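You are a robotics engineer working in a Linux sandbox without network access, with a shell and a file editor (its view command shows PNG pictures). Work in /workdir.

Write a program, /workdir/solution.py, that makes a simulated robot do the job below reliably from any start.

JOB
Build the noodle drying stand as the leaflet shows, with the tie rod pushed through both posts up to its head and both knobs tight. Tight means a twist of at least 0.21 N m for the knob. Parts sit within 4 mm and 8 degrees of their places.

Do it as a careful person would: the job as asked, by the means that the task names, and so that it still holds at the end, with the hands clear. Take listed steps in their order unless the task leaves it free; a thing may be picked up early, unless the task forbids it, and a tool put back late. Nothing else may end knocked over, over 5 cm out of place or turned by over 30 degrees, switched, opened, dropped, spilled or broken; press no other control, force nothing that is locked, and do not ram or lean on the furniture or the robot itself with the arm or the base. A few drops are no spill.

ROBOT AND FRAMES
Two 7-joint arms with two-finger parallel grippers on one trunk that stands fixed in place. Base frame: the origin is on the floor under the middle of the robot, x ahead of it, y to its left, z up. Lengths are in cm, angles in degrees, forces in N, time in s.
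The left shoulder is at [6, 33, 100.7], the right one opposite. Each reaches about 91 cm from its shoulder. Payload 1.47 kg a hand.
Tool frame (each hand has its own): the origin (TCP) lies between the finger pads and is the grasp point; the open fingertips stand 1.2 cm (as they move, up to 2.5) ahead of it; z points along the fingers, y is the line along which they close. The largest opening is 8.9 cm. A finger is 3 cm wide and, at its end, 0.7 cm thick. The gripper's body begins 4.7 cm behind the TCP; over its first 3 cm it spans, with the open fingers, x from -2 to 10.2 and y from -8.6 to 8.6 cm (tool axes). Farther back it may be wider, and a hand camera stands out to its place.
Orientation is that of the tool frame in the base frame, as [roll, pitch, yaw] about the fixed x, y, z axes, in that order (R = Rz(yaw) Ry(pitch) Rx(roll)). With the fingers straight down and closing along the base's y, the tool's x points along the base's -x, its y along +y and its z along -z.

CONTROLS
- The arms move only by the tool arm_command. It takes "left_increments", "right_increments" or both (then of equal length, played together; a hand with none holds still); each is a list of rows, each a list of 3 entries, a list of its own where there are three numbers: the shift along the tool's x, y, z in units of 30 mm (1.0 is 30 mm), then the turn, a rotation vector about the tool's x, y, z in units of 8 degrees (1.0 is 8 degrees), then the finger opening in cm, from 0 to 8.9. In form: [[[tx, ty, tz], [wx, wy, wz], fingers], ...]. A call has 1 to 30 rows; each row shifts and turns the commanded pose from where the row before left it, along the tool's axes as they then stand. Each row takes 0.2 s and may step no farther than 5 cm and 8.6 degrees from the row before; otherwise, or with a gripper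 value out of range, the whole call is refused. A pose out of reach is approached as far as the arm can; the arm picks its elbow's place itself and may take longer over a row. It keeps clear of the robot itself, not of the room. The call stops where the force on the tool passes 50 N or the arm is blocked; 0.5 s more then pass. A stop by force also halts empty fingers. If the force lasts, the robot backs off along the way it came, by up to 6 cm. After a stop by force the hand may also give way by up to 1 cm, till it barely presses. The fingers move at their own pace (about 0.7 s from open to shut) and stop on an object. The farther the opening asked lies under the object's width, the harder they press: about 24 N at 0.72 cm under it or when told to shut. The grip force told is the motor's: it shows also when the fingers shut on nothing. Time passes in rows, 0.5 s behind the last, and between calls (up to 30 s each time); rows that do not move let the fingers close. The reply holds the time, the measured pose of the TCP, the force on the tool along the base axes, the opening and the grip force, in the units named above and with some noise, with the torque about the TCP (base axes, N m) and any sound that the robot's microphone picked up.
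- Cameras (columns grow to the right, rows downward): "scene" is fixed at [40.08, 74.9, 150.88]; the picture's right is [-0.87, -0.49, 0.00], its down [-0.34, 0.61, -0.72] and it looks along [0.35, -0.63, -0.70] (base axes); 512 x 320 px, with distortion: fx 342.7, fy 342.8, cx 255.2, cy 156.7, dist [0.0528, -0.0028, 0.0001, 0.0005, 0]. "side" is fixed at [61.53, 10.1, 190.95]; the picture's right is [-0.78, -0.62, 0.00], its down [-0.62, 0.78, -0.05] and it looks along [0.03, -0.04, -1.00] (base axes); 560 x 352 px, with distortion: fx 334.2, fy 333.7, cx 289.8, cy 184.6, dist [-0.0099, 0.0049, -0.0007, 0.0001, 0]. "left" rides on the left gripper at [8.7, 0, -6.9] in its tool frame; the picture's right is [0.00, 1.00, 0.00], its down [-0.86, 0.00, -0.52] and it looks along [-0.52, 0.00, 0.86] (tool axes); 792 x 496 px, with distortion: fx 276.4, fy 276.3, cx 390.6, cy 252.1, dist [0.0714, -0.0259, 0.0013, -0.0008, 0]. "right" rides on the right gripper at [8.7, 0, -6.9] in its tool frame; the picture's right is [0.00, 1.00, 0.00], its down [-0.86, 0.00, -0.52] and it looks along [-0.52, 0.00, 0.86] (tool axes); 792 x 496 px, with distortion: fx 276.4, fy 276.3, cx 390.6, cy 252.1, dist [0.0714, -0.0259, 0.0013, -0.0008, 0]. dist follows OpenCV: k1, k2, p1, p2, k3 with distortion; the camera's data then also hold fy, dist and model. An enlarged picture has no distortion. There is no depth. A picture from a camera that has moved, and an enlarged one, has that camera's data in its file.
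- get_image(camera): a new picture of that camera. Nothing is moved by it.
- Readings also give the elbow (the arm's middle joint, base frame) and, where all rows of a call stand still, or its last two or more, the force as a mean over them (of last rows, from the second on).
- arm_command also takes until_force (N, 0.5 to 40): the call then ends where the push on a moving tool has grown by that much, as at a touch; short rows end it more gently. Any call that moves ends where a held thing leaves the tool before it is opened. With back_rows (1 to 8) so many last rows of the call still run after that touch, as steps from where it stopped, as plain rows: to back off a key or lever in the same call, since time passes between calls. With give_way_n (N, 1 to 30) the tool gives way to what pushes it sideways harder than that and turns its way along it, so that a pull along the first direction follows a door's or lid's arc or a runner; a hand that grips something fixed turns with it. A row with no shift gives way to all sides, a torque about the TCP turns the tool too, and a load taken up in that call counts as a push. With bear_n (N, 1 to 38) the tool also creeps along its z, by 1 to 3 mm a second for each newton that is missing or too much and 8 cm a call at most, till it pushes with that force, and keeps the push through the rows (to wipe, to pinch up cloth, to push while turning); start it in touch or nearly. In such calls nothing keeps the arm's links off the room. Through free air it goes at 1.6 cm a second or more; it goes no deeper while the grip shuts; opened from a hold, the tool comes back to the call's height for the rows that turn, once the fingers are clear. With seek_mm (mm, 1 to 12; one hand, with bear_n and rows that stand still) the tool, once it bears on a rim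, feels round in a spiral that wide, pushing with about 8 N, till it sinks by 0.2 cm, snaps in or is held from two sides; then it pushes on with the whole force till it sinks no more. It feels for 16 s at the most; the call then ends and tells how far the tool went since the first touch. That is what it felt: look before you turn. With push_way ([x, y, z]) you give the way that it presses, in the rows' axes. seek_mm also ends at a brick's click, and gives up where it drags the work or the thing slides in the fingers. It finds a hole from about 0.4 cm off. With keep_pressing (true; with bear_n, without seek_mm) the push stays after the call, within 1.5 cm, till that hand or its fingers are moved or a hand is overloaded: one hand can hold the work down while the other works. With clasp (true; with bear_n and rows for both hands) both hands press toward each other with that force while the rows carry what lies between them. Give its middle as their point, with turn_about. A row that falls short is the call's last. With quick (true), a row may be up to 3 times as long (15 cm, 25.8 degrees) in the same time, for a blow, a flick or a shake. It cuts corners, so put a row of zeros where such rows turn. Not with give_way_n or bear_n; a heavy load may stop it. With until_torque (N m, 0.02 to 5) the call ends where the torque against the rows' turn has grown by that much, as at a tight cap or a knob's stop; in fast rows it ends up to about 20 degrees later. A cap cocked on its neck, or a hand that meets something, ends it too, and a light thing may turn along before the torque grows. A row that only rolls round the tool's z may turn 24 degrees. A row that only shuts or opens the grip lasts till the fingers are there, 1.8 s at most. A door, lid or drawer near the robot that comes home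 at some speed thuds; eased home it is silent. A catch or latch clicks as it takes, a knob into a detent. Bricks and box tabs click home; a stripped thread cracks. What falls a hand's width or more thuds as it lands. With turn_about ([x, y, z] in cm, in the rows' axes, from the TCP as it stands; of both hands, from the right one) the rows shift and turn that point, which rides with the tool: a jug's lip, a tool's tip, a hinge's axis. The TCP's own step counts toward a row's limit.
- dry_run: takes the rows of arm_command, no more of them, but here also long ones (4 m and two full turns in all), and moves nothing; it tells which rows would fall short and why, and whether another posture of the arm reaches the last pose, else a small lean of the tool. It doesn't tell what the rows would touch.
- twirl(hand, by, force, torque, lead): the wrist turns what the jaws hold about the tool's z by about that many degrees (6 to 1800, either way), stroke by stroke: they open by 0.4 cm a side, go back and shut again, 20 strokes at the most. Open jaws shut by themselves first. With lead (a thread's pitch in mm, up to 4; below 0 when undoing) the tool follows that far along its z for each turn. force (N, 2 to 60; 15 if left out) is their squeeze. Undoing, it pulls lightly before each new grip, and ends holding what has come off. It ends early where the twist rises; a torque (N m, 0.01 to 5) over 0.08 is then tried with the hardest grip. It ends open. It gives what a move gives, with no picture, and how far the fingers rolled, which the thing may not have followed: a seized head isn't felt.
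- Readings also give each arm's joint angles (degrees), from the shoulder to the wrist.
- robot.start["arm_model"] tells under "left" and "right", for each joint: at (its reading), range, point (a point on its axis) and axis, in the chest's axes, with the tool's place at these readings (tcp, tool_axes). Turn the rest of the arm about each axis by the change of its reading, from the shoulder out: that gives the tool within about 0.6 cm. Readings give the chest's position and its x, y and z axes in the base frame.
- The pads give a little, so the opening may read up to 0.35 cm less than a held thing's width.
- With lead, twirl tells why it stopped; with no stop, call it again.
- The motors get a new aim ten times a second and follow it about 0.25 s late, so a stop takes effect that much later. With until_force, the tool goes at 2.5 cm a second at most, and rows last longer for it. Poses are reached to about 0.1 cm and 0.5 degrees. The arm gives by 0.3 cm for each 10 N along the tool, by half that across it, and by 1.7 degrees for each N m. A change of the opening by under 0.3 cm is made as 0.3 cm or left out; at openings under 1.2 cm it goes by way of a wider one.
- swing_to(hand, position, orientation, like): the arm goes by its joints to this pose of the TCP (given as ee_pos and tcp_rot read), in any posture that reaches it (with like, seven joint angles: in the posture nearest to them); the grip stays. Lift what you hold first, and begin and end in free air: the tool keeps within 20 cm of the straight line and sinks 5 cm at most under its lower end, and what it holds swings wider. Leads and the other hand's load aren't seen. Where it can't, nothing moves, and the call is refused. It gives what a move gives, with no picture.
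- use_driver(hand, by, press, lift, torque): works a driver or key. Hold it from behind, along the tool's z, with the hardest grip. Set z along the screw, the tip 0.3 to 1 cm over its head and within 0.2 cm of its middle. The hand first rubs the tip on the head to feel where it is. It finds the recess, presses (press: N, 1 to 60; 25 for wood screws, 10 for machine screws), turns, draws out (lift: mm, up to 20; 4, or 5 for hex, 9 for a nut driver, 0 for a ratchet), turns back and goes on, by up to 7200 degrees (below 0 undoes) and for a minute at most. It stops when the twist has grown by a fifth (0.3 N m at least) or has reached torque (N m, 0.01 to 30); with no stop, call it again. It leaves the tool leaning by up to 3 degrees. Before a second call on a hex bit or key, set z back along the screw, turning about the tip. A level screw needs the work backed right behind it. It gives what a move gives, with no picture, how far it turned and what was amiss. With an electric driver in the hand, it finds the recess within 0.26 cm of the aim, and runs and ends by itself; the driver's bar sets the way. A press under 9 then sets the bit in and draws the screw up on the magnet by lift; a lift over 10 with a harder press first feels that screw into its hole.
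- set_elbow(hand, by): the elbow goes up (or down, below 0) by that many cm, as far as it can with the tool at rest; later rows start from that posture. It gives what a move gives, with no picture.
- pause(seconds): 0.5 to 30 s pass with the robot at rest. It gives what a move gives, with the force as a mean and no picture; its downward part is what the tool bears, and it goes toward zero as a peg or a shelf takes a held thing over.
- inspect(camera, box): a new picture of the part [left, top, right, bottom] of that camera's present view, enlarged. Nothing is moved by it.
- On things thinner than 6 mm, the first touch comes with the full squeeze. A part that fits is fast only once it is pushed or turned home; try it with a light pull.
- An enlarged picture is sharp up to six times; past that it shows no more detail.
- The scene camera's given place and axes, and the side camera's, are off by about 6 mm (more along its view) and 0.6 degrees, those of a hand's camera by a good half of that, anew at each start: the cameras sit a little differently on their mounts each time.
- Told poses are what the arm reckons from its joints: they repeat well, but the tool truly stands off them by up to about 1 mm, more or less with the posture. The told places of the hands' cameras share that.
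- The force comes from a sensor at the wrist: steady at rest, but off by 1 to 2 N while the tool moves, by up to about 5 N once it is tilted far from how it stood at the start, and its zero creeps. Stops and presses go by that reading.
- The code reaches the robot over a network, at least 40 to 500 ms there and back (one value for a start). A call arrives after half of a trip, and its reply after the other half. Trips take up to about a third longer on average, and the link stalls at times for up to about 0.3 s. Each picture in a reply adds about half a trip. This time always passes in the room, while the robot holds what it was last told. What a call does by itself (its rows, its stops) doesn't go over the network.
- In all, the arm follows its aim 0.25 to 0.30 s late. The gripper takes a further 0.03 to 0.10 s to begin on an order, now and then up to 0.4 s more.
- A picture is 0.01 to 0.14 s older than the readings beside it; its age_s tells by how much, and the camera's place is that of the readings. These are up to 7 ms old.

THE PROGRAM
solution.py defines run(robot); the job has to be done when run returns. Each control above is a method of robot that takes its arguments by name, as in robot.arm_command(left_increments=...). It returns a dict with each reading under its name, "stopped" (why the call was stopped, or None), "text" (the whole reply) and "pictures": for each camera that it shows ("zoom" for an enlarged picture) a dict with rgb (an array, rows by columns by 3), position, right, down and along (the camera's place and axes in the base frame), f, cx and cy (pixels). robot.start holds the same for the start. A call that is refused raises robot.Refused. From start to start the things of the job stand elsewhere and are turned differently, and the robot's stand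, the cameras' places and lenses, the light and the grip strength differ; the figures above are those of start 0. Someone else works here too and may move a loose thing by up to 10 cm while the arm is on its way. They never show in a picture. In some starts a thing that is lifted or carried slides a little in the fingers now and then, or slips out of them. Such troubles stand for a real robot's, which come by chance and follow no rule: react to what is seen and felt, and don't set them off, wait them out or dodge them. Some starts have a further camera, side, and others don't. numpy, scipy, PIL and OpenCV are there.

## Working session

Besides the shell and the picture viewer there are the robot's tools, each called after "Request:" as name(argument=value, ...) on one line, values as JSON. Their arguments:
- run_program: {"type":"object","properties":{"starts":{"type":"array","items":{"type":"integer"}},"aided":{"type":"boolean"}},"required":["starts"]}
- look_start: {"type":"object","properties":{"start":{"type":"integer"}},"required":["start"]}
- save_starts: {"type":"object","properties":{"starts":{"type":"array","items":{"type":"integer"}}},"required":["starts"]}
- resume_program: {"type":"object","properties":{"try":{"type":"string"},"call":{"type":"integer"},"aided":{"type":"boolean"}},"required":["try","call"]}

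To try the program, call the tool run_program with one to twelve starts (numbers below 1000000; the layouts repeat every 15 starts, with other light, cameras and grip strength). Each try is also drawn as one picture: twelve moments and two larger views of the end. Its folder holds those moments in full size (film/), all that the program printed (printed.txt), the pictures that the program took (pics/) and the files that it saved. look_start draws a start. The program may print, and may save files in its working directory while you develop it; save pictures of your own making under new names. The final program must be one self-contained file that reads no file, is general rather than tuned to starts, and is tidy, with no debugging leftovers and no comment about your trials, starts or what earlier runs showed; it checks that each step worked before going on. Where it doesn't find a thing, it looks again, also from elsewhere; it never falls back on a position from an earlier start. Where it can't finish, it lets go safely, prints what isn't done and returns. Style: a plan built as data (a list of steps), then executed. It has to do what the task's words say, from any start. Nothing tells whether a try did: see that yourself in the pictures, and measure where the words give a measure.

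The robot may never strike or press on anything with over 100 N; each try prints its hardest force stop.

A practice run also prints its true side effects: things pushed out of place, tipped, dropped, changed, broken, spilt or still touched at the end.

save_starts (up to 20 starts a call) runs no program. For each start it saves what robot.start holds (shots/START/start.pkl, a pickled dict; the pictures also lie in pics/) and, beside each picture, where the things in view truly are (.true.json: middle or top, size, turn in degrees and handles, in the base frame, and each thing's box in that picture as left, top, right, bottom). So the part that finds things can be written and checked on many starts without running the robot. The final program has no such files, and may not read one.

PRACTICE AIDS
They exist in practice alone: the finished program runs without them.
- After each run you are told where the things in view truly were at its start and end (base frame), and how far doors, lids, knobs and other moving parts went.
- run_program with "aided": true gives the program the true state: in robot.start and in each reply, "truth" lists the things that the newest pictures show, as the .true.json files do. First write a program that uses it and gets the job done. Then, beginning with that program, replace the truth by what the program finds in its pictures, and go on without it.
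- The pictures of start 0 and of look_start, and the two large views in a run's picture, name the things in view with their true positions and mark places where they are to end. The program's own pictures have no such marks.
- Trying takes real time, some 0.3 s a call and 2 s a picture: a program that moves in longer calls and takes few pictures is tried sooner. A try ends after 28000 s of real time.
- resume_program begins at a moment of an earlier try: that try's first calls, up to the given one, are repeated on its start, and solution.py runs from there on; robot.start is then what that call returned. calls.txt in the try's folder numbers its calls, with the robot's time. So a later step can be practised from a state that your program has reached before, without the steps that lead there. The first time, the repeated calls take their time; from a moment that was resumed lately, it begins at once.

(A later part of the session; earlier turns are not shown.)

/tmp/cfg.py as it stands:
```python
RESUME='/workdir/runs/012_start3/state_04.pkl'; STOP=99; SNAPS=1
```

```bash
cd /workdir && ls -la . src dev runs && wc -l src/* && cat build.sh dbuild.sh && cat src/10_geom.py src/20_models.py
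```

```text
.:
total 108
drwxr-xr-x  9 agent agent  4096 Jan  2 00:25 .
drwxr-xr-x 22 root  root   4096 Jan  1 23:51 ..
drwxr-xr-x  2 agent agent  4096 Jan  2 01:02 __pycache__
-rwxr-xr-x  1 agent agent   144 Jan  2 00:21 build.sh
-rwxr-xr-x  1 agent agent   283 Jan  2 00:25 dbuild.sh
drwxr-xr-x  2 agent agent  4096 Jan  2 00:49 dev
-rw-r--r--  1 agent agent   615 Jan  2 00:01 lay.py
drwxr-xr-x  2 agent agent  4096 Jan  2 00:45 pics
drwxr-xr-x 17 agent agent  4096 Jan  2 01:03 runs
drwxr-xr-x 17 agent agent  4096 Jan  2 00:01 shots
-rw-r--r--  1 agent agent 59290 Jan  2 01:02 solution.py
drwxr-xr-x  2 agent agent  4096 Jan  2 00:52 src
drwxr-xr-x  3 agent agent  4096 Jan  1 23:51 start0

dev:
total 80
drwxr-xr-x 2 agent agent 4096 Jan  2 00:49 .
drwxr-xr-x 9 agent agent 4096 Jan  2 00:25 ..
-rw-r--r-- 1 agent agent 3063 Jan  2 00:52 devrun.py
-rw-r--r-- 1 agent agent 3388 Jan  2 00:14 dims.py
-rw-r--r-- 1 agent agent  865 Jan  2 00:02 e1.py
-rw-r--r-- 1 agent agent  390 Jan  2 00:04 e2.py
-rw-r--r-- 1 agent agent 1333 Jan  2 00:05 e3.py
-rw-r--r-- 1 agent agent 1471 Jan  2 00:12 e4.py
-rw-r--r-- 1 agent agent  798 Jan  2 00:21 e5.py
-rw-r--r-- 1 agent agent  560 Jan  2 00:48 e6.py
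-rw-r--r-- 1 agent agent  162 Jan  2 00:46 ed.py
-rw-r--r-- 1 agent agent 2092 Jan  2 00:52 hooks.py
-rw-r--r-- 1 agent agent 1290 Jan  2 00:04 kin.py
-rw-r--r-- 1 agent agent 2042 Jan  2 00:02 lib0.py
-rw-r--r-- 1 agent agent 2729 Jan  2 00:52 off.py
-rw-r--r-- 1 agent agent 1002 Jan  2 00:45 t_col.py
-rw-r--r-- 1 agent agent 1632 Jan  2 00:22 t_find.py
-rw-r--r-- 1 agent agent  821 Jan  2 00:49 t_grip.py
-rw-r--r-- 1 agent agent  883 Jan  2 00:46 t_pan.py
-rw-r--r-- 1 agent agent 1252 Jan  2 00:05 vis0.py

runs:
total 68
drwxr-xr-x 17 agent agent 4096 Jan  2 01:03 .
drwxr-xr-x  9 agent agent 4096 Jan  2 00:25 ..
drwxr-xr-x  4 agent agent 4096 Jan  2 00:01 002_start0
drwxr-xr-x  4 agent agent 4096 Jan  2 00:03 003_start0
drwxr-xr-x  4 agent agent 4096 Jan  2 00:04 004_start0
drwxr-xr-x  4 agent agent 4096 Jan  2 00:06 005_start0
drwxr-xr-x  4 agent agent 4096 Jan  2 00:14 006_start0
drwxr-xr-x  4 agent agent 4096 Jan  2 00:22 007_start0
drwxr-xr-x  4 agent agent 4096 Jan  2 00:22 007_start21
drwxr-xr-x  4 agent agent 4096 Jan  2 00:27 008_start0
drwxr-xr-x  4 agent agent 4096 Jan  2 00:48 009_start0
drwxr-xr-x  4 agent agent 4096 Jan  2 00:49 010_start0
drwxr-xr-x  4 agent agent 4096 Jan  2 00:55 011_start0
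drwxr-xr-x  4 agent agent 4096 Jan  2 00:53 011_start3
drwxr-xr-x  4 agent agent 4096 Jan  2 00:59 012_start0
drwxr-xr-x  4 agent agent 4096 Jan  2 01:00 012_start3
drwxr-xr-x  4 agent agent 4096 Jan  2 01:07 013_start3

src:
total 84
drwxr-xr-x 2 agent agent  4096 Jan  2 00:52 .
drwxr-xr-x 9 agent agent  4096 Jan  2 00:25 ..
-rw-r--r-- 1 agent agent  2282 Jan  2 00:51 10_geom.py
-rw-r--r-- 1 agent agent 10008 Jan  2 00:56 20_models.py
-rw-r--r-- 1 agent agent  8325 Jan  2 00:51 30_vision.py
-rw-r--r-- 1 agent agent  5520 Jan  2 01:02 35_search.py
-rw-r--r-- 1 agent agent  5299 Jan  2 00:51 40_motion.py
-rw-r--r-- 1 agent agent  9173 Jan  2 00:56 50_job.py
-rw-r--r-- 1 agent agent  7206 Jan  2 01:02 55_handling.py
-rw-r--r-- 1 agent agent  5795 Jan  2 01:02 60_steps.py
-rw-r--r-- 1 agent agent   462 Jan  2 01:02 90_plan.py
   90 src/10_geom.py
  178 src/20_models.py
  158 src/30_vision.py
  104 src/35_search.py
  109 src/40_motion.py
  189 src/50_job.py
  138 src/55_handling.py
  123 src/60_steps.py
   15 src/90_plan.py
 1104 total
#!/bin/bash
# usage: build.sh [extra dev files]  -> solution.py
cd /workdir; cat src/*.py "$@" > solution.py; python3 -m py_compile solution.py
#!/bin/bash
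# usage: dbuild.sh [state file to resume or -] [stop step] [snaps 0/1] [extra file]
cd /workdir; R=None; [ -n "$1" ] && [ "$1" != "-" ] && R="'/workdir/$1'"
echo "RESUME=$R; STOP=${2:-99}; SNAPS=${3:-1}" > /tmp/cfg.py
./build.sh /tmp/cfg.py dev/hooks.py dev/devrun.py $4
"""Builds the noodle drying stand: pan, posts, tie rod, notched bars, knobs and drying rods.

Lengths are in cm, angles in degrees. A pose is a 4 x 4 matrix. The parts are found and measured
in the hand cameras' pictures by fitting models of their edges; every joint is made by feel.
"""
import functools
import itertools

import cv2
import numpy as np
from scipy.linalg import block_diag
from scipy.spatial.transform import Rotation

X, Y, Z = np.eye(3)


class Trouble(Exception):
    """A step did not go as planned; it may be tried again."""


# ---------------------------------------------------------------- geometry

def unit(v):
    return np.asarray(v, float) / np.linalg.norm(v)


def rot(axis, degrees):
    return Rotation.from_rotvec(unit(axis) * degrees, degrees=True).as_matrix()


def rotvec(R):
    return Rotation.from_matrix(R[:3, :3]).as_rotvec(degrees=True)


def pose(p=(0, 0, 0), R=np.eye(3)):
    T = np.eye(4)
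    T[:3, :3], T[:3, 3] = R, p
    return T


def twist(d):
    """The pose that shifts by d[:3] and turns by the rotation vector d[3:]."""
    return pose(d[:3], Rotation.from_rotvec(d[3:], degrees=True).as_matrix())


def untwist(T):
    return np.concatenate([T[:3, 3], rotvec(T)])


def inv(T):
    return pose(-T[:3, :3].T @ T[:3, 3], T[:3, :3].T)


def apply(T, points):
    return np.asarray(points, float) @ T[:3, :3].T + T[:3, 3]


def shifted(T, by):
    return pose(by) @ T


def between(a, b, share):
    """The pose that far along the straight way from a to b."""
    return pose(a[:3, 3] + share * (b[:3, 3] - a[:3, 3]),
                a[:3, :3] @ Rotation.from_rotvec(share * rotvec(inv(a) @ b), degrees=True).as_matrix())


def about(point, R):
    """The motion that turns by R about the point."""
    return pose(point - R @ point, R)


def apart(a, b):
    """The angle between two orientations."""
    return np.linalg.norm(rotvec(a[:3, :3].T @ b[:3, :3]))


def heading(v):
    return np.degrees(np.arctan2(v[1], v[0]))


def angle_between(a, b):
    return np.degrees(np.arccos(np.clip(unit(a) @ unit(b), -1, 1)))


def turn_onto(a, b):
    """The smallest rotation that takes direction a to direction b."""
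    axis = np.cross(a, b)
    return np.eye(3) if np.linalg.norm(axis) < 1e-9 else rot(axis, angle_between(a, b))


# ---------------------------------------------------------------- the kit

class Shape:
    """A solid made of boxes (x0, x1, y0, y1, z0, z1) and of cylinders (radius, z0, z1) round z."""

    def __init__(self, boxes=(), cylinders=(), spacing=0.3, shiny=False, trusted=None):
        b = np.array(boxes, float).reshape(-1, 3, 2)
        self.low, self.high = b.min(2), b.max(2)
        self.cylinders, self.spacing, self.shiny, self.trusted = list(cylinders), spacing, shiny, trusted
        self.bounds = np.vstack([self.low, self.high] + [[(-r, -r, z0), (r, r, z1)] for r, z0, z1 in cylinders])
        self.creases = self._creases()
        self.points = np.vstack([self.creases[:, :3]] + [
            [[radius * x, radius * y, z] for z in self._steps(z0, z1) for x, y in ((1, 0), (0, 1), (-1, 0), (0, -1))]
            for radius, z0, z1 in self.cylinders])

    def contains(self, P, grow=0.0):
        inside = ((P > self.bounds.min(0) - grow) & (P < self.bounds.max(0) + grow)).all(1)
        if inside.any():
            P = P[inside]
            found = ((P[:, None] > self.low - grow) & (P[:, None] < self.high + grow)).all(2).any(1)
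            for radius, z0, z1 in self.cylinders:
                found |= (np.hypot(P[:, 0], P[:, 1]) < radius + grow) & (P[:, 2] > z0 - grow) & (P[:, 2] < z1 + grow)
            inside[inside] = found
        return inside

    def _steps(self, a, b):
        n = max(1, int(abs(b - a) / self.spacing))
        return a + (b - a) * (np.arange(n) + 0.5) / n

    def _creases(self):
        """Rows of point, tangent, the two faces' normals, and 1 for an outer edge or 0 for an inner."""
        rows, axes = [np.zeros((0, 13))], np.eye(3)
        for low, high in zip(self.low, self.high):
            for k, si, sj in np.ndindex(3, 2, 2):
                i, j = (k + 1) % 3, (k + 2) % 3
                along = self._steps(low[k], high[k])
                P = np.zeros((len(along), 3))
                P[:, k], P[:, i], P[:, j] = along, (low, high)[si][i], (low, high)[sj][j]
                a, b = axes[i] * (2 * si - 1), axes[j] * (2 * sj - 1)
                on_a, on_b, across = (self.contains(P + 0.005 * d) for d in (a - b, b - a, a + b))
                for keep, n1, n2, outer in ((~on_a & ~on_b & ~across, a, b, 1),
                                            (on_b & across & ~on_a, a, -b, 0),
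                                            (on_a & across & ~on_b, -a, b, 0)):
                    rows.append(np.c_[P[keep], np.tile(np.r_[axes[k], n1, n2, outer], (keep.sum(), 1))])
        for radius, z0, z1 in self.cylinders:
            t = self._steps(0, 2 * np.pi * radius) / radius
            out, one = np.c_[np.cos(t), np.sin(t), 0 * t], np.ones((len(t), 1))
            for z, face in ((z0, -Z), (z1, Z)):
                if not any(r > radius and a - 0.01 < z < b + 0.01 for r, a, b in self.cylinders):
                    rows.append(np.c_[out * radius + z * Z, np.cross(Z, out), out, one * face, one])
        return np.vstack(rows)

    def outline(self, eye):
        """Points and tangents of the edges that face the eye, and each one's outward direction
        (zero where the edge is no silhouette)."""
        c = self.creases
        sight = eye - c[:, :3]
        sight /= np.linalg.norm(sight, axis=1, keepdims=True)
        facing = np.sort(np.c_[(sight * c[:, 6:9]).sum(1), (sight * c[:, 9:12]).sum(1)], axis=1)
        outer = c[:, 12] > 0
        rim = outer & (facing[:, 0] <= 0) & (facing[:, 1] > 0)
        keep = rim | (facing[:, 0] > np.where(outer, 0.2, 0.0))
        rows = [np.c_[c[:, :6], (c[:, 6:9] + c[:, 9:12]) * rim[:, None]][keep]]
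        distance = np.hypot(eye[0], eye[1])
        for radius, z0, z1 in self.cylinders:
            for side in (-1, 1) if distance > 1.5 * radius else ():
                t = np.arctan2(eye[1], eye[0]) + side * np.arccos(radius / distance)
                out, z = np.array([np.cos(t), np.sin(t), 0]), self._steps(z0, z1)
                rows.append(np.c_[out * radius + z[:, None] * Z, np.tile(np.r_[Z, out], (len(z), 1))])
        rows = np.vstack(rows)
        if self.trusted:
            rows = rows[self.trusted(rows[:, :3]) & rows[:, 6:].any(1)]
        return rows[:, :3], rows[:, 3:6], rows[:, 6:]

    def hides(self, eye, P, grow):
        """Whether the solid, grown by that much, lies between the eye and each point."""
        d = P - eye
        d[np.abs(d) < 1e-9] = 1e-9
        t0, t1 = (self.low - grow - eye) / d[:, None], (self.high + grow - eye) / d[:, None]
        enter, leave = np.minimum(t0, t1).max(2), np.maximum(t0, t1).min(2)
        hidden = (np.maximum(enter, 0) < np.minimum(leave, 1)).any(1)
        for radius, z0, z1 in self.cylinders:
            a, b = (d[:, :2] ** 2).sum(1), d[:, :2] @ eye[:2]
            root = np.sqrt(np.maximum(b * b - a * (eye[:2] @ eye[:2] - (radius + grow) ** 2), 0))
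            ends = np.sort(np.c_[z0 - grow - eye[2], z1 + grow - eye[2]] / d[:, 2:], axis=1)
            hidden |= (np.maximum((-b - root) / a, ends[:, 0]).clip(0)
                       < np.minimum((-b + root) / a, ends[:, 1]).clip(None, 1))
        return hidden


def mirrored(boxes, axis):
    """The boxes and their mirror images across the plane normal to that axis."""
    sign = np.ones(6)
    sign[2 * axis:2 * axis + 2] = -1
    return list(boxes) + [tuple(sign * b) for b in boxes]


# Board: origin in the middle of its top, y along it.
BOARD_THICK, SOCKET_Y, SOCKET_DEPTH, SOCKET, CLEAT_HIGH = 2.84, 12.98, 1.92, 1.165, 0.58
BOARD = Shape(mirrored([(SOCKET, 7.48, -15.98, 15.98, -2.7, 0), (5.18, 5.73, -2.98, 2.98, 0, CLEAT_HIGH)], 0)
              + mirrored([(-SOCKET, SOCKET, SOCKET_Y + SOCKET, 15.98, -2.7, 0),
                          (1.02, 3.98, 9.69, 10.23, 0, CLEAT_HIGH), (-3.98, -1.02, 9.69, 10.23, 0, CLEAT_HIGH)], 1)
              + [(-SOCKET, SOCKET, SOCKET - SOCKET_Y, SOCKET_Y - SOCKET, -2.7, 0)], spacing=0.4)

# Pan: origin under the middle of its floor, y along it. Only the straight parts of its rim are matched.
PAN_X, PAN_Y, PAN_HIGH, PAN_WALL = 5.03, 9.52, 2.15, 0.12
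PAN = Shape(mirrored([(PAN_X - PAN_WALL, PAN_X, 1.2 - PAN_Y, PAN_Y - 1.2, 0, PAN_HIGH)], 0)
            + mirrored([(1.2 - PAN_X, PAN_X - 1.2, PAN_Y - PAN_WALL, PAN_Y, 0, PAN_HIGH)], 1)
            + [(PAN_WALL - PAN_X, PAN_X - PAN_WALL, PAN_WALL - PAN_Y, PAN_Y - PAN_WALL, 0, PAN_HIGH - 0.3)], shiny=True,
            trusted=lambda P: (P[:, 2] > PAN_HIGH - 0.01) & (np.abs(P[:, :2]) > [PAN_X - 0.01, PAN_Y - 0.01]).any(1))

# Post: origin in the middle of its foot, z toward the stud, y along the cross hole.
POST_HALF, HOLE_Z, HOLE, SHOULDER_Z, TENON_Z, STUD_Z = 1.095, 9.48, 0.675, 18.97, 20.66, 22.37
POST = Shape(mirrored([(HOLE, POST_HALF, -POST_HALF, POST_HALF, HOLE_Z - HOLE, HOLE_Z + HOLE)], 0)
             + [(-0.9, 0.9, -0.9, 0.9, 0, 0.19),
                (-POST_HALF, POST_HALF, -POST_HALF, POST_HALF, 0.19, HOLE_Z - HOLE),
                (-POST_HALF, POST_HALF, -POST_HALF, POST_HALF, HOLE_Z + HOLE, SHOULDER_Z),
                (-0.595, 0.595, -0.595, 0.595, SHOULDER_Z, TENON_Z)], [(0.28, TENON_Z, STUD_Z)], spacing=0.25)

# Notched bar: origin in the middle of its underside, x along it.
BAR_LONG, BAR_HALF, BAR_HIGH, NOTCH_FLOOR, MORTISE, NOTCHES = 22.76, 1.195, 1.98, 0.98, 0.64, (3.6, 6.6, 9.6)
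BAR = Shape(mirrored([(x0, x1, -BAR_HALF, BAR_HALF, z0, z1) for x0, x1, z0, z1 in (
    (MORTISE, BAR_LONG / 2, 0, NOTCH_FLOOR), (MORTISE, 2.9, NOTCH_FLOOR, BAR_HIGH),
    (4.3, 5.9, NOTCH_FLOOR, 1.75), (4.44, 5.76, 1.75, BAR_HIGH),
    (7.3, 8.9, NOTCH_FLOOR, 1.75), (7.44, 8.76, 1.75, BAR_HIGH),
    (10.3, BAR_LONG / 2, NOTCH_FLOOR, 1.75), (10.44, BAR_LONG / 2, 1.75, BAR_HIGH))], 0)
    + mirrored([(-MORTISE, MORTISE, MORTISE, BAR_HALF, 0, BAR_HIGH)], 1), spacing=0.25)

# Tie rod: origin under its head, z toward the tip.
TIE_LONG, TIE_RADIUS, HEAD_LONG, HEAD_RADIUS = 29.15, 0.595, 1.97, 1.085
TIE = Shape(cylinders=[(HEAD_RADIUS, -HEAD_LONG, 0), (TIE_RADIUS, 0, TIE_LONG - 0.25),
                       (0.42, TIE_LONG - 0.25, TIE_LONG)], spacing=0.25, shiny=True)

# Knob: origin in the middle of its underside.
KNOB_HIGH, KNOB_RADIUS, NECK_HIGH = 2.2, 1.48, 0.8
KNOB = Shape(cylinders=[(1.03, 0, NECK_HIGH), (KNOB_RADIUS, NECK_HIGH, 1.97), (1.27, 1.97, KNOB_HIGH)], spacing=0.15)

# Drying rod: origin in its middle, z along it.
ROD_LONG, ROD_RADIUS = 31.9, 0.597
ROD = Shape(cylinders=[(ROD_RADIUS, -ROD_LONG / 2, ROD_LONG / 2)], spacing=0.25)


def fingertip(gap):
    """How far the fingertips stand ahead of the TCP: they swing on 5.5 cm links."""
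    return np.sqrt(5.5 ** 2 - (gap / 2 - 0.9) ** 2) - 3.0


@functools.lru_cache(None)
def gripper(gap):
    """Boxes round the fingers, their links, the gripper's body and the wrist, in the tool frame."""
    tip, y = fingertip(gap), gap / 2
    return Shape(mirrored([(-1.5, 1.5, y, y + 0.7, tip - 2, tip), (-1.5, 1.5, y, y + 1.3, -6, tip - 0.9),
                           (-1.6, 1.6, y, y + 2.2, -6, tip - 4.2), (-1.2, 1.2, y, y + 3.5, -6, tip - 5.2),
                           (-1.2, 1.2, y, y + 4.8, -9.3, tip - 6.2)], 1)
                 + [(-2.6, 2.6, -5, 5, -8, -4.7), (-3.7, 3.7, -5.1, 5.1, -16.5, -8),
                    (-5.9, -3, -2.5, 2.5, -12.8, -8.2), (-4.3, 4.3, -5.3, 5.3, -29, -16.5)], spacing=1.0)


CAMERA = Shape([(7, 10.7, -1.4, 1.4, -10.5, -6.6), (3.5, 8, -0.7, 0.7, -13.6, -9)], spacing=1.0)
EYE = np.array([8.7, 0, -6.9])


def touch(a, T_a, b, T_b, margin):
    """Whether two shapes at these poses come nearer to each other than the margin."""
    T = inv(T_a) @ T_b
    return a.contains(apply(T, b.points), margin).any() or b.contains(apply(inv(T), a.points), margin).any()


class Part:
    """A thing and its pose: in the base frame, or in the tool frame of the hand that holds it."""

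    def __init__(self, name, shape, T):
        self.name, self.shape, self.T, self.hand, self.gap = name, shape, T, None, None

    def pose_in(self, view):
        return view.tools[self.hand.side] @ self.T if self.hand else self.T
```

```bash
cd /workdir && cat src/30_vision.py src/35_search.py
```

```text
# ---------------------------------------------------------------- pictures

WOOD_WARMTH, TABLE_WARMTH = 0.65, -0.4      # log(red / blue); metal has none


class Mount:
    """How a hand camera truly sits, relative to its told pose, and its colour cast."""

    def __init__(self):
        self.T, self.margin, self.cast = np.eye(4), 0.6, 0.0


class View:
    """One picture with its camera, and where both grippers were when it was taken."""

    def __init__(self, picture, mount, tools, gaps):
        self.rgb = np.asarray(picture["rgb"], np.float32)
        axes = Rotation.from_matrix(np.c_[picture["right"], picture["down"], picture["along"]])
        self.told, self.mount = pose(picture["position"], axes.as_matrix()), mount
        self.T = np.eye(4)
        self.focal = np.array([picture["f"], picture.get("fy", picture["f"])])
        self.centre = np.array([picture["cx"], picture["cy"]])
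        self.dist = list(picture.get("dist", [0] * 5))
        self.tools, self.grippers = tools, {side: gripper(round(gap, 1)) for side, gap in gaps.items()}
        self.size = np.array(self.rgb.shape[1::-1])
        grey = self.rgb.mean(2, keepdims=True)
        self.contrast = {shiny: cv2.GaussianBlur(light * grey + hue * (self.rgb - grey), (0, 0), 0.6)
                         for shiny, light, hue in ((False, 1.0, 1.5), (True, 0.3, 2.5))}
        smooth = cv2.GaussianBlur(self.rgb, (0, 0), 0.8) + 4
        self.warmth = np.log(smooth[..., 0] / smooth[..., 2])

    @property
    def camera(self):
        return self.told @ self.mount.T @ self.T

    def pixels(self, C):
        """Pixels of points given in the camera's frame; far outside the picture if not in view."""
        depth = np.maximum(C[..., 2], 1e-3)
        x, y = (C[..., 0] / depth).clip(-9, 9), (C[..., 1] / depth).clip(-9, 9)
        k1, k2, p1, p2, k3 = self.dist
        r2 = x * x + y * y
        gain = 1 + r2 * (k1 + r2 * (k2 + r2 * k3))
        uv = np.stack([x * gain + 2 * p1 * x * y + p2 * (r2 + 2 * x * x),
                       y * gain + 2 * p2 * x * y + p1 * (r2 + 2 * y * y)], -1) * self.focal + self.centre
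        return np.where((r2 < 2.4)[..., None], uv, -1e3)

    def project(self, P):
        return self.pixels(apply(inv(self.camera), P))

    def shows(self, P, others=(), border=4):
        """Which points lie in the picture, hidden neither by a gripper nor by one of the other parts."""
        uv, eye = self.project(P), self.camera[:3, 3]
        seen = ((uv > border) & (uv < self.size - 1 - border)).all(1)
        solids = [(self.tools[side], shape, self.mount.margin) for side, shape in self.grippers.items()]
        solids += [(part.pose_in(self), part.shape, -0.03) for part in others]
        for T, shape, grow in solids:
            if seen.any():
                seen[seen] = ~shape.hides(apply(inv(T), eye), apply(inv(T), P[seen]), grow)
        return seen

    def sample(self, image, uv):
        uv = uv.astype(np.float32)
        return cv2.remap(image, uv[..., 0], uv[..., 1], cv2.INTER_CUBIC, borderMode=cv2.BORDER_REPLICATE)


class Edges:
    """The visible edge points of a part in a view, each matched to a colour step in the picture."""

    def __init__(self, view, part, scene, reach):
        self.view, self.part = view, part
        T = part.pose_in(view)
        P, tangent, outward = part.shape.outline(apply(inv(T), view.camera[:3, 3]))
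        seen = view.shows(apply(T, P), [p for p in scene if p is not part] + [part])
        P, tangent, outward = P[seen], tangent[seen], outward[seen]
        uv = view.project(apply(T, P))
        along = (view.project(apply(T, P + 0.01 * tangent)) - uv) / 0.01
        length = np.linalg.norm(along, axis=1)
        long_enough = length * part.shape.spacing > 0.6
        self.P, uv, outward = P[long_enough], uv[long_enough], outward[long_enough]
        along = along[long_enough] / length[long_enough, None]
        self.normal = along[:, ::-1] * [1, -1]
        self.weight = np.minimum(length[long_enough] * part.shape.spacing / 3, 1)
        self.target, self.found = uv, np.zeros(len(uv), bool)
        if len(uv):
            side = np.sign(((view.project(apply(T, self.P + 0.01 * outward)) - uv) * self.normal).sum(1).round(6))
            self._match(uv, along, side, reach)

    def _match(self, uv, along, side, reach):
        steps = np.arange(-reach - 1.5, reach + 1.6, 0.5)
        line = uv[:, None] + steps[:, None] * self.normal[:, None]
        image = self.view.contrast[self.part.shape.shiny]
        profile = sum(self.view.sample(image, line + k * along[:, None]) for k in (-1, 0, 1)) / 3
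        slope = np.linalg.norm(profile[:, 2:] - profile[:, :-2], axis=2)
        before, here, after = slope[:, :-2], slope[:, 1:-1], slope[:, 2:]
        offsets = steps[2:-2]
        merit = np.where((here >= before) & (here > after), here, 0) * np.exp(-(offsets / reach) ** 2)
        inside = self.view.sample(self.view.warmth, line[:, 2:-2] - 2 * (side[:, None] * self.normal)[:, None])
        inside -= self.view.mount.cast
        merit *= (side[:, None] == 0) | ((inside > TABLE_WARMTH / 2)
                                         & ((inside < WOOD_WARMTH / 2) | (not self.part.shape.shiny)))
        rows, best = np.arange(len(uv)), merit.argmax(1)
        a, b, c = before[rows, best], here[rows, best], after[rows, best]
        offset = offsets[best] + 0.25 * (a - c) / np.minimum(a - 2 * b + c, -1e-6)
        self.found = (merit[rows, best] > 0) & (b > 4)
        self.target = uv + np.where(self.found, offset, 0)[:, None] * self.normal
        self.weight = self.weight * self.found * np.minimum(b / 15, 1)

    def linearise(self):
        """Each point's distance from its match in pixels, and how that changes with the part's
        and with the camera's twist."""
        T = inv(self.view.camera) @ self.part.pose_in(self.view)
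        C = apply(T, self.P)
        uv = self.view.pixels(C)
        g = np.stack([((self.view.pixels(C + 1e-4 * e) - uv) * self.normal).sum(1) / 1e-4 for e in (X, Y, Z)], 1)
        g, per_degree = g.clip(-1e3, 1e3), np.pi / 180
        by_part = np.c_[g @ T[:3, :3], np.cross(self.P, g @ T[:3, :3]) * per_degree]
        return ((uv - self.target) * self.normal).sum(1), by_part, -np.c_[g, np.cross(C, g) * per_degree]

    def hits(self):
        return self.found & (np.abs(self.linearise()[0]) < 1.0)


def doubt(shift, turn, frame=np.eye(4)):
    """The weight matrix for a pose that is uncertain by so much along and about the axes of that frame."""
    R, p = inv(frame)[:3, :3], inv(frame)[:3, 3]
    to_frame = np.block([[R, np.radians(np.cross(p, R.T).T)], [np.zeros((3, 3)), R]])
    spreads = np.maximum(np.r_[shift * np.ones(3), turn * np.ones(3)], 1e-3)
    return to_frame.T @ np.diag(spreads ** -2.0) @ to_frame


def fit(pairs, unknowns, scene, reaches=(6, 4, 2.5, 2)):
    """Adjusts the unknowns until the parts' edges lie on those in the pictures.

    pairs are (view, part). unknowns maps a part, mount or view to the doubt about its pose.
    Returns the share of edge points that match, and their number.
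    """
    slot = {thing: slice(6 * i, 6 * i + 6) for i, thing in enumerate(unknowns)}
    first = {thing: thing.T.copy() for thing in unknowns}
    prior = block_diag(*unknowns.values())
    for reach in reaches:
        matched = [Edges(view, part, scene, reach) for view, part in pairs]
        for cutoff in (1.5 * reach, reach, 0.7 * reach, 0.7 * reach):
            H, b = prior.copy(), -prior @ np.concatenate([untwist(inv(first[thing]) @ thing.T) for thing in unknowns])
            for edges in matched:
                r, by_part, by_camera = edges.linearise()
                J = np.zeros((len(r), len(b)))
                for thing, block in ((edges.part, by_part), (edges.view, by_camera), (edges.view.mount, by_camera)):
                    if thing in slot:
                        J[:, slot[thing]] = block
                w = edges.weight * np.maximum(1 - (r / cutoff) ** 2, 0) ** 2
                H += J.T @ (J * w[:, None])
                b -= J.T @ (r * w)
            step = np.linalg.solve(H, b)
            for thing in unknowns:
                thing.T = thing.T @ twist(step[slot[thing]])
    hits = np.concatenate([edges.hits() for edges in matched])
    return hits.sum() / max(len(hits), 1), int(hits.sum())

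# ---------------------------------------------------------------- finding parts

AREA, CELL = np.array([[51.0, -66.0], [100.0, 66.0]]), 0.25
ON_ITS_SIDE = rot(Y, 90)


class Kind:
    """How a kind of part looks from above, and the poses in which it can lie (its length along x)."""

    def __init__(self, name, shape, colour, length, width, height, rests):
        self.name, self.shape, self.colour, self.rests = name, shape, colour, rests
        self.length, self.width, self.height = length, width, height

    def doubt(self, T):
        """Rods lie in holders, so that their height and slope are open too."""
        lift, tilt = (0.15, 0.5) if self.shape in (TIE, ROD) else (0.05, 0)
        return doubt([1, 1, lift], [tilt, tilt, 3], pose(R=T[:3, :3].T))


def both_ways(rests):
    return [pose(R=rot(Z, turn)) @ T for T in rests for turn in (0, 180)]


KINDS = {kind.name: kind for kind in (
    Kind("board", BOARD, "wood", 32, 15, BOARD_THICK, [pose(BOARD_THICK * Z, rot(Z, 90))]),
    Kind("pan", PAN, "metal", 19, 10, 1.5, [pose(R=rot(Z, 90))]),
    Kind("post", POST, "wood", 19.6, 2.3, 2.0,
         both_ways([pose([-9.8, 0, POST_HALF], ON_ITS_SIDE @ rot(Z, roll)) for roll in (0, 90)])),
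    Kind("tie rod", TIE, "metal", 29, 1.2, 1.8, both_ways([pose([-TIE_LONG / 2, 0, 1.8], ON_ITS_SIDE)])),
    Kind("bar", BAR, "dark", BAR_LONG, 2.5, 1.5, [pose()]),
    Kind("knob", KNOB, "red", 2.7, 2.7, 1.6, [pose()]),
    Kind("rod", ROD, "wood", ROD_LONG, 1.2, 1.8, [pose(1.8 * Z, ON_ITS_SIDE)]))}


def colour_map(views, colour, height, standing):
    """How far each cell of the table, at that height, has the colour; and which cells are seen."""
    cells = np.stack(np.meshgrid(*(np.arange(a, b, CELL) for a, b in AREA.T), [height], indexing="ij"), -1)[:, :, 0]
    total, weight = np.zeros(cells.shape[:2]), np.zeros(cells.shape[:2])
    for view in views:
        coarse = cells[::3, ::3]
        seen = view.shows(coarse.reshape(-1, 3), standing).reshape(coarse.shape[:2])
        seen = np.kron(seen, np.ones((3, 3), bool))[:len(cells), :cells.shape[1]]
        if seen.sum() < 100:
            continue
        c = np.log(view.sample(view.rgb, view.project(cells)).clip(0) + 4)
        c = np.stack([c[..., 0] - c[..., 2], c[..., 0] - c[..., 1], c.mean(2)], -1)
        table = c[seen][c[seen][:, 0] < np.percentile(c[seen][:, 0], 40)]
        warm, red, bright = np.moveaxis(c - np.median(table, axis=0), -1, 0)
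        margins = {"wood": (warm - 0.6, bright + 0.2, 0.72 - red), "dark": (warm - 0.45, -0.05 - bright, 0.85 - red),
                   "red": (red - 0.72,), "metal": (warm - 0.2, 0.65 - warm, bright + 0.2)}[colour]
        sight = view.camera[:3, 3] - cells
        steep = seen * (sight[..., 2] / np.linalg.norm(sight, axis=2)) ** 12
        total += steep * (0.5 + 5 * np.min(margins, axis=0)).clip(0, 1)
        weight += steep
    return (total / np.maximum(weight, 1e-12)).astype(np.float32), weight > 0


def patches(kind, views, table, standing, most):
    """Poses on the table of the best patches that have the kind's colour and outline."""
    shade, seen = colour_map(views, kind.colour, table + kind.height, standing)
    n = int((np.hypot(kind.length, kind.width) / 2 + 2) / CELL)
    u, v = np.mgrid[-n:n + 1, -n:n + 1] * CELL
    yaws, scores = np.arange(-90, 90, 2 if kind.length > 5 else 90), []
    for c, s in zip(np.cos(np.radians(yaws)), np.sin(np.radians(yaws))):
        end, side = np.abs(u * c + v * s) - kind.length / 2, np.abs(v * c - u * s) - kind.width / 2
        inside, flanks, ends = (end < 0) & (side < 0), (end < 0) & (side > 0.3) & (side < 1.3), \
            (side < 0) & (end > 0.3) & (end < 1.8)
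        kernel = inside / inside.sum() - 0.8 * flanks / flanks.sum() - 0.2 * ends / ends.sum()
        scores.append(cv2.filter2D(np.where(seen, shade, 0.25).astype(np.float32), -1, kernel.astype(np.float32),
                                   borderType=cv2.BORDER_CONSTANT))
    best, yaw = np.max(scores, axis=0), yaws[np.argmax(scores, axis=0)]
    x, y = np.indices(best.shape) * CELL + AREA[0][:, None, None]
    found = []
    while len(found) < most and best.max() > 0.4:
        at = np.unravel_index(best.argmax(), best.shape)
        T = pose([x[at], y[at], table], rot(Z, yaw[at]))
        u, v = ((x - x[at]) * T[0, k] + (y - y[at]) * T[1, k] for k in (0, 1))
        best[(np.abs(u) < kind.length * 0.8) & (np.abs(v) < kind.width / 2 + 1)] = 0
        found.append(T)
    return found


def best_fit(part, guesses, doubt_at, views, scene, reaches=(6, 4, 2.5, 2)):
    """Fits the part from each guessed pose and keeps the best. Returns the share and number of matches."""
    results = []
    for guess in guesses:
        part.T = guess
        share, count = fit([(view, part) for view in views], {part: doubt_at(guess)}, scene, reaches)
        results.append((share * count / (count + 20), share, count, part.T))
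    _, share, count, part.T = max(results, key=lambda result: result[0])
    return share, count


def find(kind, views, table, scene, most):
    """Parts of that kind that lie on the table, the surest first, each with its share of matching edges."""
    found = []
    for patch in patches(kind, views, table, scene, most + 2):
        part = Part(kind.name, kind.shape, patch)
        share, count = best_fit(part, [patch @ rest for rest in kind.rests], kind.doubt, views, scene)
        if share > 0.5 and count > 40:
            found.append((share, part))
    return sorted(found, key=lambda item: -item[0])
```

```bash
cd /workdir && cat src/40_motion.py src/50_job.py
```

```text
# ---------------------------------------------------------------- the arms

def facing(yaw, lean=0.0):
    """Tool orientation: fingers down, camera toward yaw, then the fingers leant that way too."""
    return rot(Z, yaw) @ rot(Y, -lean) @ np.diag([1.0, -1.0, -1.0])


class Hand:
    """One arm with its gripper and camera."""

    def __init__(self, rig, side):
        self.rig, self.side, self.sign = rig, side, 1 if side == "left" else -1
        self.mount, self.opening, self.load, self.trail = Mount(), 8.9, None, []
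        model = rig.robot.start["arm_model"][side]
        joints, tool_z = np.array(model["point"]), np.array(model["tool_axes"][2])
        self.shoulder = joints[0] + rig.robot.start["chest position"]
        self.arm_length = np.linalg.norm(joints[3] - joints[0]) + np.linalg.norm(joints[4] - joints[3])
        wrist = model["tcp"] - joints[4]
        self.hand_length, self.wrist_offset = wrist @ tool_z, np.linalg.norm(np.cross(wrist, tool_z))

    def read(self, reply):
        R = Rotation.from_euler("xyz", reply[self.side + "_tcp_rot"], degrees=True).as_matrix()
        self.T = pose(reply[self.side + "_ee_pos"], R)
        self.force, self.torque, self.joints = (np.array(reply[self.side + key], float)
                                                for key in ("_ft_force", "_wrist_torque", "_joint angles"))
        self.gap = reply[self.side + "_finger_gap"]

    def reaches(self, T, spare=1.0):
        """Whether the arm has that much length to spare at the pose, with the wrist not wound up."""
        d = T[:3, 3] - self.hand_length * T[:3, 2] - self.shoulder
        length = np.hypot(d @ T[:3, 2], np.linalg.norm(np.cross(d, T[:3, 2])) - self.wrist_offset)
        return length < self.arm_length - spare and apart(T, facing(heading(d), 45)) < 140

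    def rows(self, goals, step, turn):
        rows, here = [], self.T
        for goal in goals:
            shift, spin = goal[:3, 3] - here[:3, 3], rotvec(inv(here) @ goal)
            n = int(max(np.linalg.norm(shift) / step, np.linalg.norm(spin) / turn)) + 1
            rows += [[(shift @ between(here, goal, i / n)[:3, :3] / n / 3).tolist(), (spin / n / 8).tolist(),
                      self.opening] for i in range(n)]
            here = goal
        return rows

    def play(self, rows, **options):
        reply = self.rig.call("arm_command", **{self.side + "_increments": rows}, **options)
        if self.load and ("left the tool" in (reply["stopped"] or "") or self.gap < self.load.gap - 0.25):
            raise Trouble(f"the {self.load.name} slipped out of the fingers")
        return reply

    def go(self, *goals, step=4.0, turn=8.0):
        """Moves straight through the poses; any stop on the way is trouble."""
        rows = self.rows(goals, step, turn)
        for first in range(0, len(rows), 30):
            stopped = self.play(rows[first:first + 30])["stopped"]
            if stopped:
                raise Trouble(f"the {self.side} hand was stopped: {stopped}")
        if np.linalg.norm(self.T[:3, 3] - goals[-1][:3, 3]) > 1.0:
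            raise Trouble(f"the {self.side} hand could not get to {goals[-1][:3, 3].round(1)}")

    def feel(self, goal, force, step=0.25):
        """Moves slowly toward the pose until the push has grown by that force; tells whether it did."""
        step = max(step, np.linalg.norm(goal[:3, 3] - self.T[:3, 3]) / 29)
        return bool(self.play(self.rows([goal], step, 2.0), until_force=force)["stopped"])

    def settle(self, goal, within=0.04, degrees=0.2):
        """Corrects what is left of the servo's error."""
        for _ in range(3):
            if np.linalg.norm(self.T[:3, 3] - goal[:3, 3]) < within and apart(self.T, goal) < degrees:
                return
            self.go(goal, step=1.0, turn=2.0)

    def grip(self, opening):
        self.opening = float(np.clip(opening, 0, 8.9))
        self.play([[[0, 0, 0], [0, 0, 0], self.opening]])

    def swing(self, goal):
        """Goes by the joints to a pose in free air, with the elbow up and every joint far from its ends."""
        like = [-self.sign * heading(goal[:3, 3] - self.shoulder), 10, 0, 100, 0, 60, 0]
        try:
            self.rig.call("swing_to", hand=self.side, position=goal[:3, 3].tolist(), like=like,
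                          orientation=Rotation.from_matrix(goal[:3, :3]).as_euler("xyz", degrees=True).tolist())
        except Trouble:
            self.go(goal)


class Rig:
    """The robot's two hands, kept up to date with every reply."""

    def __init__(self, robot):
        self.robot = robot
        self.left, self.right = self.hands = [Hand(self, side) for side in ("left", "right")]
        for hand in self.hands:
            hand.read(robot.start)

    def call(self, name, **arguments):
        try:
            reply = getattr(self.robot, name)(**arguments)
        except self.robot.Refused as refusal:
            raise Trouble(f"{name} was refused: {refusal}")
        if "left_ee_pos" in reply:
            for hand in self.hands:
                hand.read(reply)
        return reply

    def look(self, hand):
        picture = self.call("get_image", camera=hand.side)["pictures"][hand.side]
        return View(picture, hand.mount, {h.side: h.T for h in self.hands}, {h.side: h.gap for h in self.hands})


# ---------------------------------------------------------------- the workplace

TABLE_GUESS, FREE_AIR, BACK_OF_TABLE = 74.0, 34.0, 96.0
KIT = {"pan": 1, "post": 2, "tie rod": 1, "bar": 2, "knob": 2, "rod": 6}
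VIEW_DOUBT = doubt(0.05, 0.06)


def home(hand):
    return pose([42, hand.sign * 38, 110], facing(0, 20))


def overview(hand, y):
    return pose([63, hand.sign * y, 108], facing(0, 28))


class Workplace:
    """The robot, and what is known of the board, the parts built onto it and those still loose."""

    def __init__(self, robot):
        self.rig = Rig(robot)
        self.left, self.right = self.rig.hands
        self.table, self.board, self.built, self.loose = TABLE_GUESS, None, {}, []

    def other(self, hand):
        return self.left if hand is self.right else self.right

    @property
    def stand(self):
        return ([self.board] if self.board else []) + list(self.built.values())

    @property
    def scene(self):
        return self.stand + self.loose + [hand.load for hand in self.rig.hands if hand.load]

    def on_board(self, x, y, z, R=np.eye(3)):
        return self.board.T @ pose([x, y, z], R)

    # -- getting about

    def free(self, hand, T, margin, gap=None, ignore=(), floor=None, other_at=None):
        """Whether the hand can stand at the pose, with what it holds, and keep the margin from all else."""
        if not hand.reaches(T):
            return False
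        movers = [(gripper(round(gap or max(hand.gap, hand.opening), 1)), T), (CAMERA, T)]
        if hand.load and hand.load not in ignore:
            movers.append((hand.load.shape, T @ hand.load.T))
        other = self.other(hand)
        others = [(part.shape, part.T, margin) for part in self.stand + self.loose if part not in ignore]
        for there in other_at or [other.T]:
            others += [(gripper(round(other.gap, 1)), there, 2.5), (CAMERA, there, 2.5)]
        for shape, here in movers:
            P = apply(here, shape.points)
            if P[:, 2].min() < self.table + (margin if floor is None else floor) or P[:, 0].max() > BACK_OF_TABLE:
                return False
            if any(touch(shape, here, *thing) for thing in others):
                return False
        return True

    def free_way(self, hand, poses, margin, **options):
        for a, b in zip(poses, poses[1:]):
            n = int(max(np.linalg.norm(a[:3, 3] - b[:3, 3]) / 1.5, apart(a, b) / 5)) + 1
            if not all(self.free(hand, between(a, b, i / n), margin, **options) for i in range(n, 0, -1)):
                return False
        return True

    def move(self, hand, goal):
        """Takes the hand to the pose by the lowest way that is clear: up, across and down."""
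        start = hand.T
        if self.free_way(hand, [start, goal], 1.0, floor=3):
            return hand.go(goal)
        sidesteps = [np.zeros(3), -5 * X, 6 * hand.sign * Y, -11 * X, 12 * hand.sign * Y - 5 * X]

        def legs(T, height):
            ways = [[T, shifted(T, aside), shifted(T, aside + max(height - T[2, 3], 0) * Z)] for aside in sidesteps]
            return [way for way in ways if self.free_way(hand, way, 0.3)]

        for height in np.arange(min(start[2, 3], goal[2, 3]), self.table + 42, 4.0):
            for up, down in itertools.product(legs(start, height), legs(goal, height)):
                if self.free_way(hand, [up[-1], down[-1]], 1.0, floor=3):
                    return hand.go(*up[1:], *down[::-1])
        raise Trouble(f"the {hand.side} hand has no clear way to {goal[:3, 3].round(1)}")

    def overhead(self, hand, T):
        """The pose raised into free air, and drawn back as far as the arm's reach asks."""
        T = shifted(T, max(self.table + FREE_AIR - T[2, 3], 0) * Z)
        for _ in range(15):
            if not hand.reaches(T, 3):
                T = shifted(T, 2 * unit((hand.shoulder - T[:3, 3]) * [1, 1, 0]))
        return T

    def travel(self, hand, goal):
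        """Takes an empty hand to the pose through the free air, where the arm regains its plain posture."""
        if hand.T[2, 3] < self.table + FREE_AIR - 1 and hand.T[0, 3] > AREA[0, 0] - 2:
            self.move(hand, self.overhead(hand, hand.T))
        hand.swing(self.overhead(hand, goal))
        if np.linalg.norm(hand.T[:3, 3] - goal[:3, 3]) > 0.5:
            self.move(hand, goal)

    def withdraw(self, *hands):
        for hand in hands or self.rig.hands:
            if np.linalg.norm(hand.T[:3, 3] - home(hand)[:3, 3]) > 1:
                self.travel(hand, home(hand))

    def watch(self, hand, point, azimuth, elevation, other_at=None):
        """Sets an empty hand where its camera sees the point from about that way."""
        for distance, rise, turn in itertools.product((22, 28, 34), (0, 10, 20), (0, 20 * hand.sign)):
            R = facing(azimuth + turn + 180, 106 - elevation - rise)
            eye = point + distance * rot(Z, azimuth + turn) @ rot(Y, -elevation - rise) @ X
            T = pose(eye - R @ EYE, R)
            if np.linalg.norm(hand.T[:3, 3] - T[:3, 3]) < 2 and apart(hand.T, T) < 5:
                return
            if hand.reaches(T, 3) and self.free(hand, T, 2.0, floor=4, other_at=other_at):
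                return self.travel(hand, T)
        raise Trouble(f"there is no room for the {hand.side} hand to watch from")

    # -- looking

    def survey(self):
        """Finds the board, calibrates both hand cameras on it, and finds the loose parts."""
        self.withdraw()
        wide, close = [], []
        for hand in self.rig.hands:
            for y in (33, 8):
                hand.swing(overview(hand, y))
                wide.append(self.rig.look(hand))
            if self.board is None:
                self.find_board(wide)
            close.append(wide[-1])
            for offset, R in (([-7, hand.sign * 5, 15], facing(-hand.sign * 80)),
                              ([5, hand.sign * 3, 12], facing(0, 44)),
                              ([-4, hand.sign * 13, 13], facing(hand.sign * 85))):
                hand.go(pose(self.board.T[:3, 3] + offset, R))
                close.append(self.rig.look(hand))
            self.withdraw(hand)
        unknowns = {self.board: doubt(1, [0, 0, 3]), **{hand.mount: doubt(0.4, 0.4) for hand in self.rig.hands}}
        pairs = [(view, self.board) for view in close]
        fit(pairs, unknowns, [], (12, 8, 6, 4))
        share, _ = fit(pairs, {**unknowns, **{view: 3 * VIEW_DOUBT for view in close}}, [], (4, 2.5, 2))
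        if share < 0.75:
            self.board = None
            raise Trouble("the pictures of the board do not agree")
        self.table = self.board.T[2, 3] - BOARD_THICK
        top = apply(self.board.T, [[x, y, 0] for x in (-4, 0, 4) for y in range(-8, 9, 2)])
        for view in close[2::4]:
            view.mount.cast = np.median(view.sample(view.warmth, view.project(top)[None])) - WOOD_WARMTH
            view.mount.margin = 0.15
        note("cal", share, [(untwist(h.mount.T), h.mount.cast) for h in self.rig.hands], untwist(self.board.T))
        for name in KIT:
            self.take_stock(name, wide)

    def find_board(self, views):
        found = find(KINDS["board"], views, self.table, [], 1)
        if not found:
            raise Trouble("the board is not in sight")
        self.board = found[0][1]
        if self.board.T[0, 0] < 0:
            self.board.T = self.board.T @ pose(R=rot(Z, 180))

    def take_stock(self, name, views):
        """Notes anew where the loose parts of that kind lie."""
        self.loose = [part for part in self.loose if part.name != name]
        wanted = KIT[name] - sum(part.name == name for part in self.scene)
        self.loose += [part for _, part in find(KINDS[name], views, self.table, self.stand, wanted)[:wanted]]

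    def follow_stand(self, views):
        """Measures the board anew, as the first view shows it, and moves along what is built on it."""
        before = self.board.T.copy()
        unknowns = {self.board: doubt([0.3, 0.3, 0.05], [0, 0, 0.5]), **{view: VIEW_DOUBT for view in views[1:]}}
        share, count = fit([(view, self.board) for view in views], unknowns, self.scene)
        note("board", share, count, untwist(inv(before) @ self.board.T))
        if share < 0.6 and count > 20:
            self.board.T = before
            raise Trouble("the board is no longer where it was")
        for part in self.built.values():
            part.T = self.board.T @ inv(before) @ part.T

    def measure(self, part, views, doubt_at, nudges=(), enough=0.6):
        """Fits a part to the views; if that is poor, also from its pose nudged in those ways."""
        before = part.T
        share, count = best_fit(part, [before], doubt_at, views, self.scene, (7, 4, 2.5, 2))
        if share < 0.85 and len(nudges):
            guesses = [part.T] + [nudge @ before for nudge in nudges]
            share, count = best_fit(part, guesses, doubt_at, views, self.scene, (7, 4, 2.5, 2))
        note("measure", part, share, count, views, self.scene, untwist(inv(before) @ part.T))
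        if share < enough or count < 30:
            part.T = before
            raise Trouble(f"the {part.name} is not seen where it should be")
```

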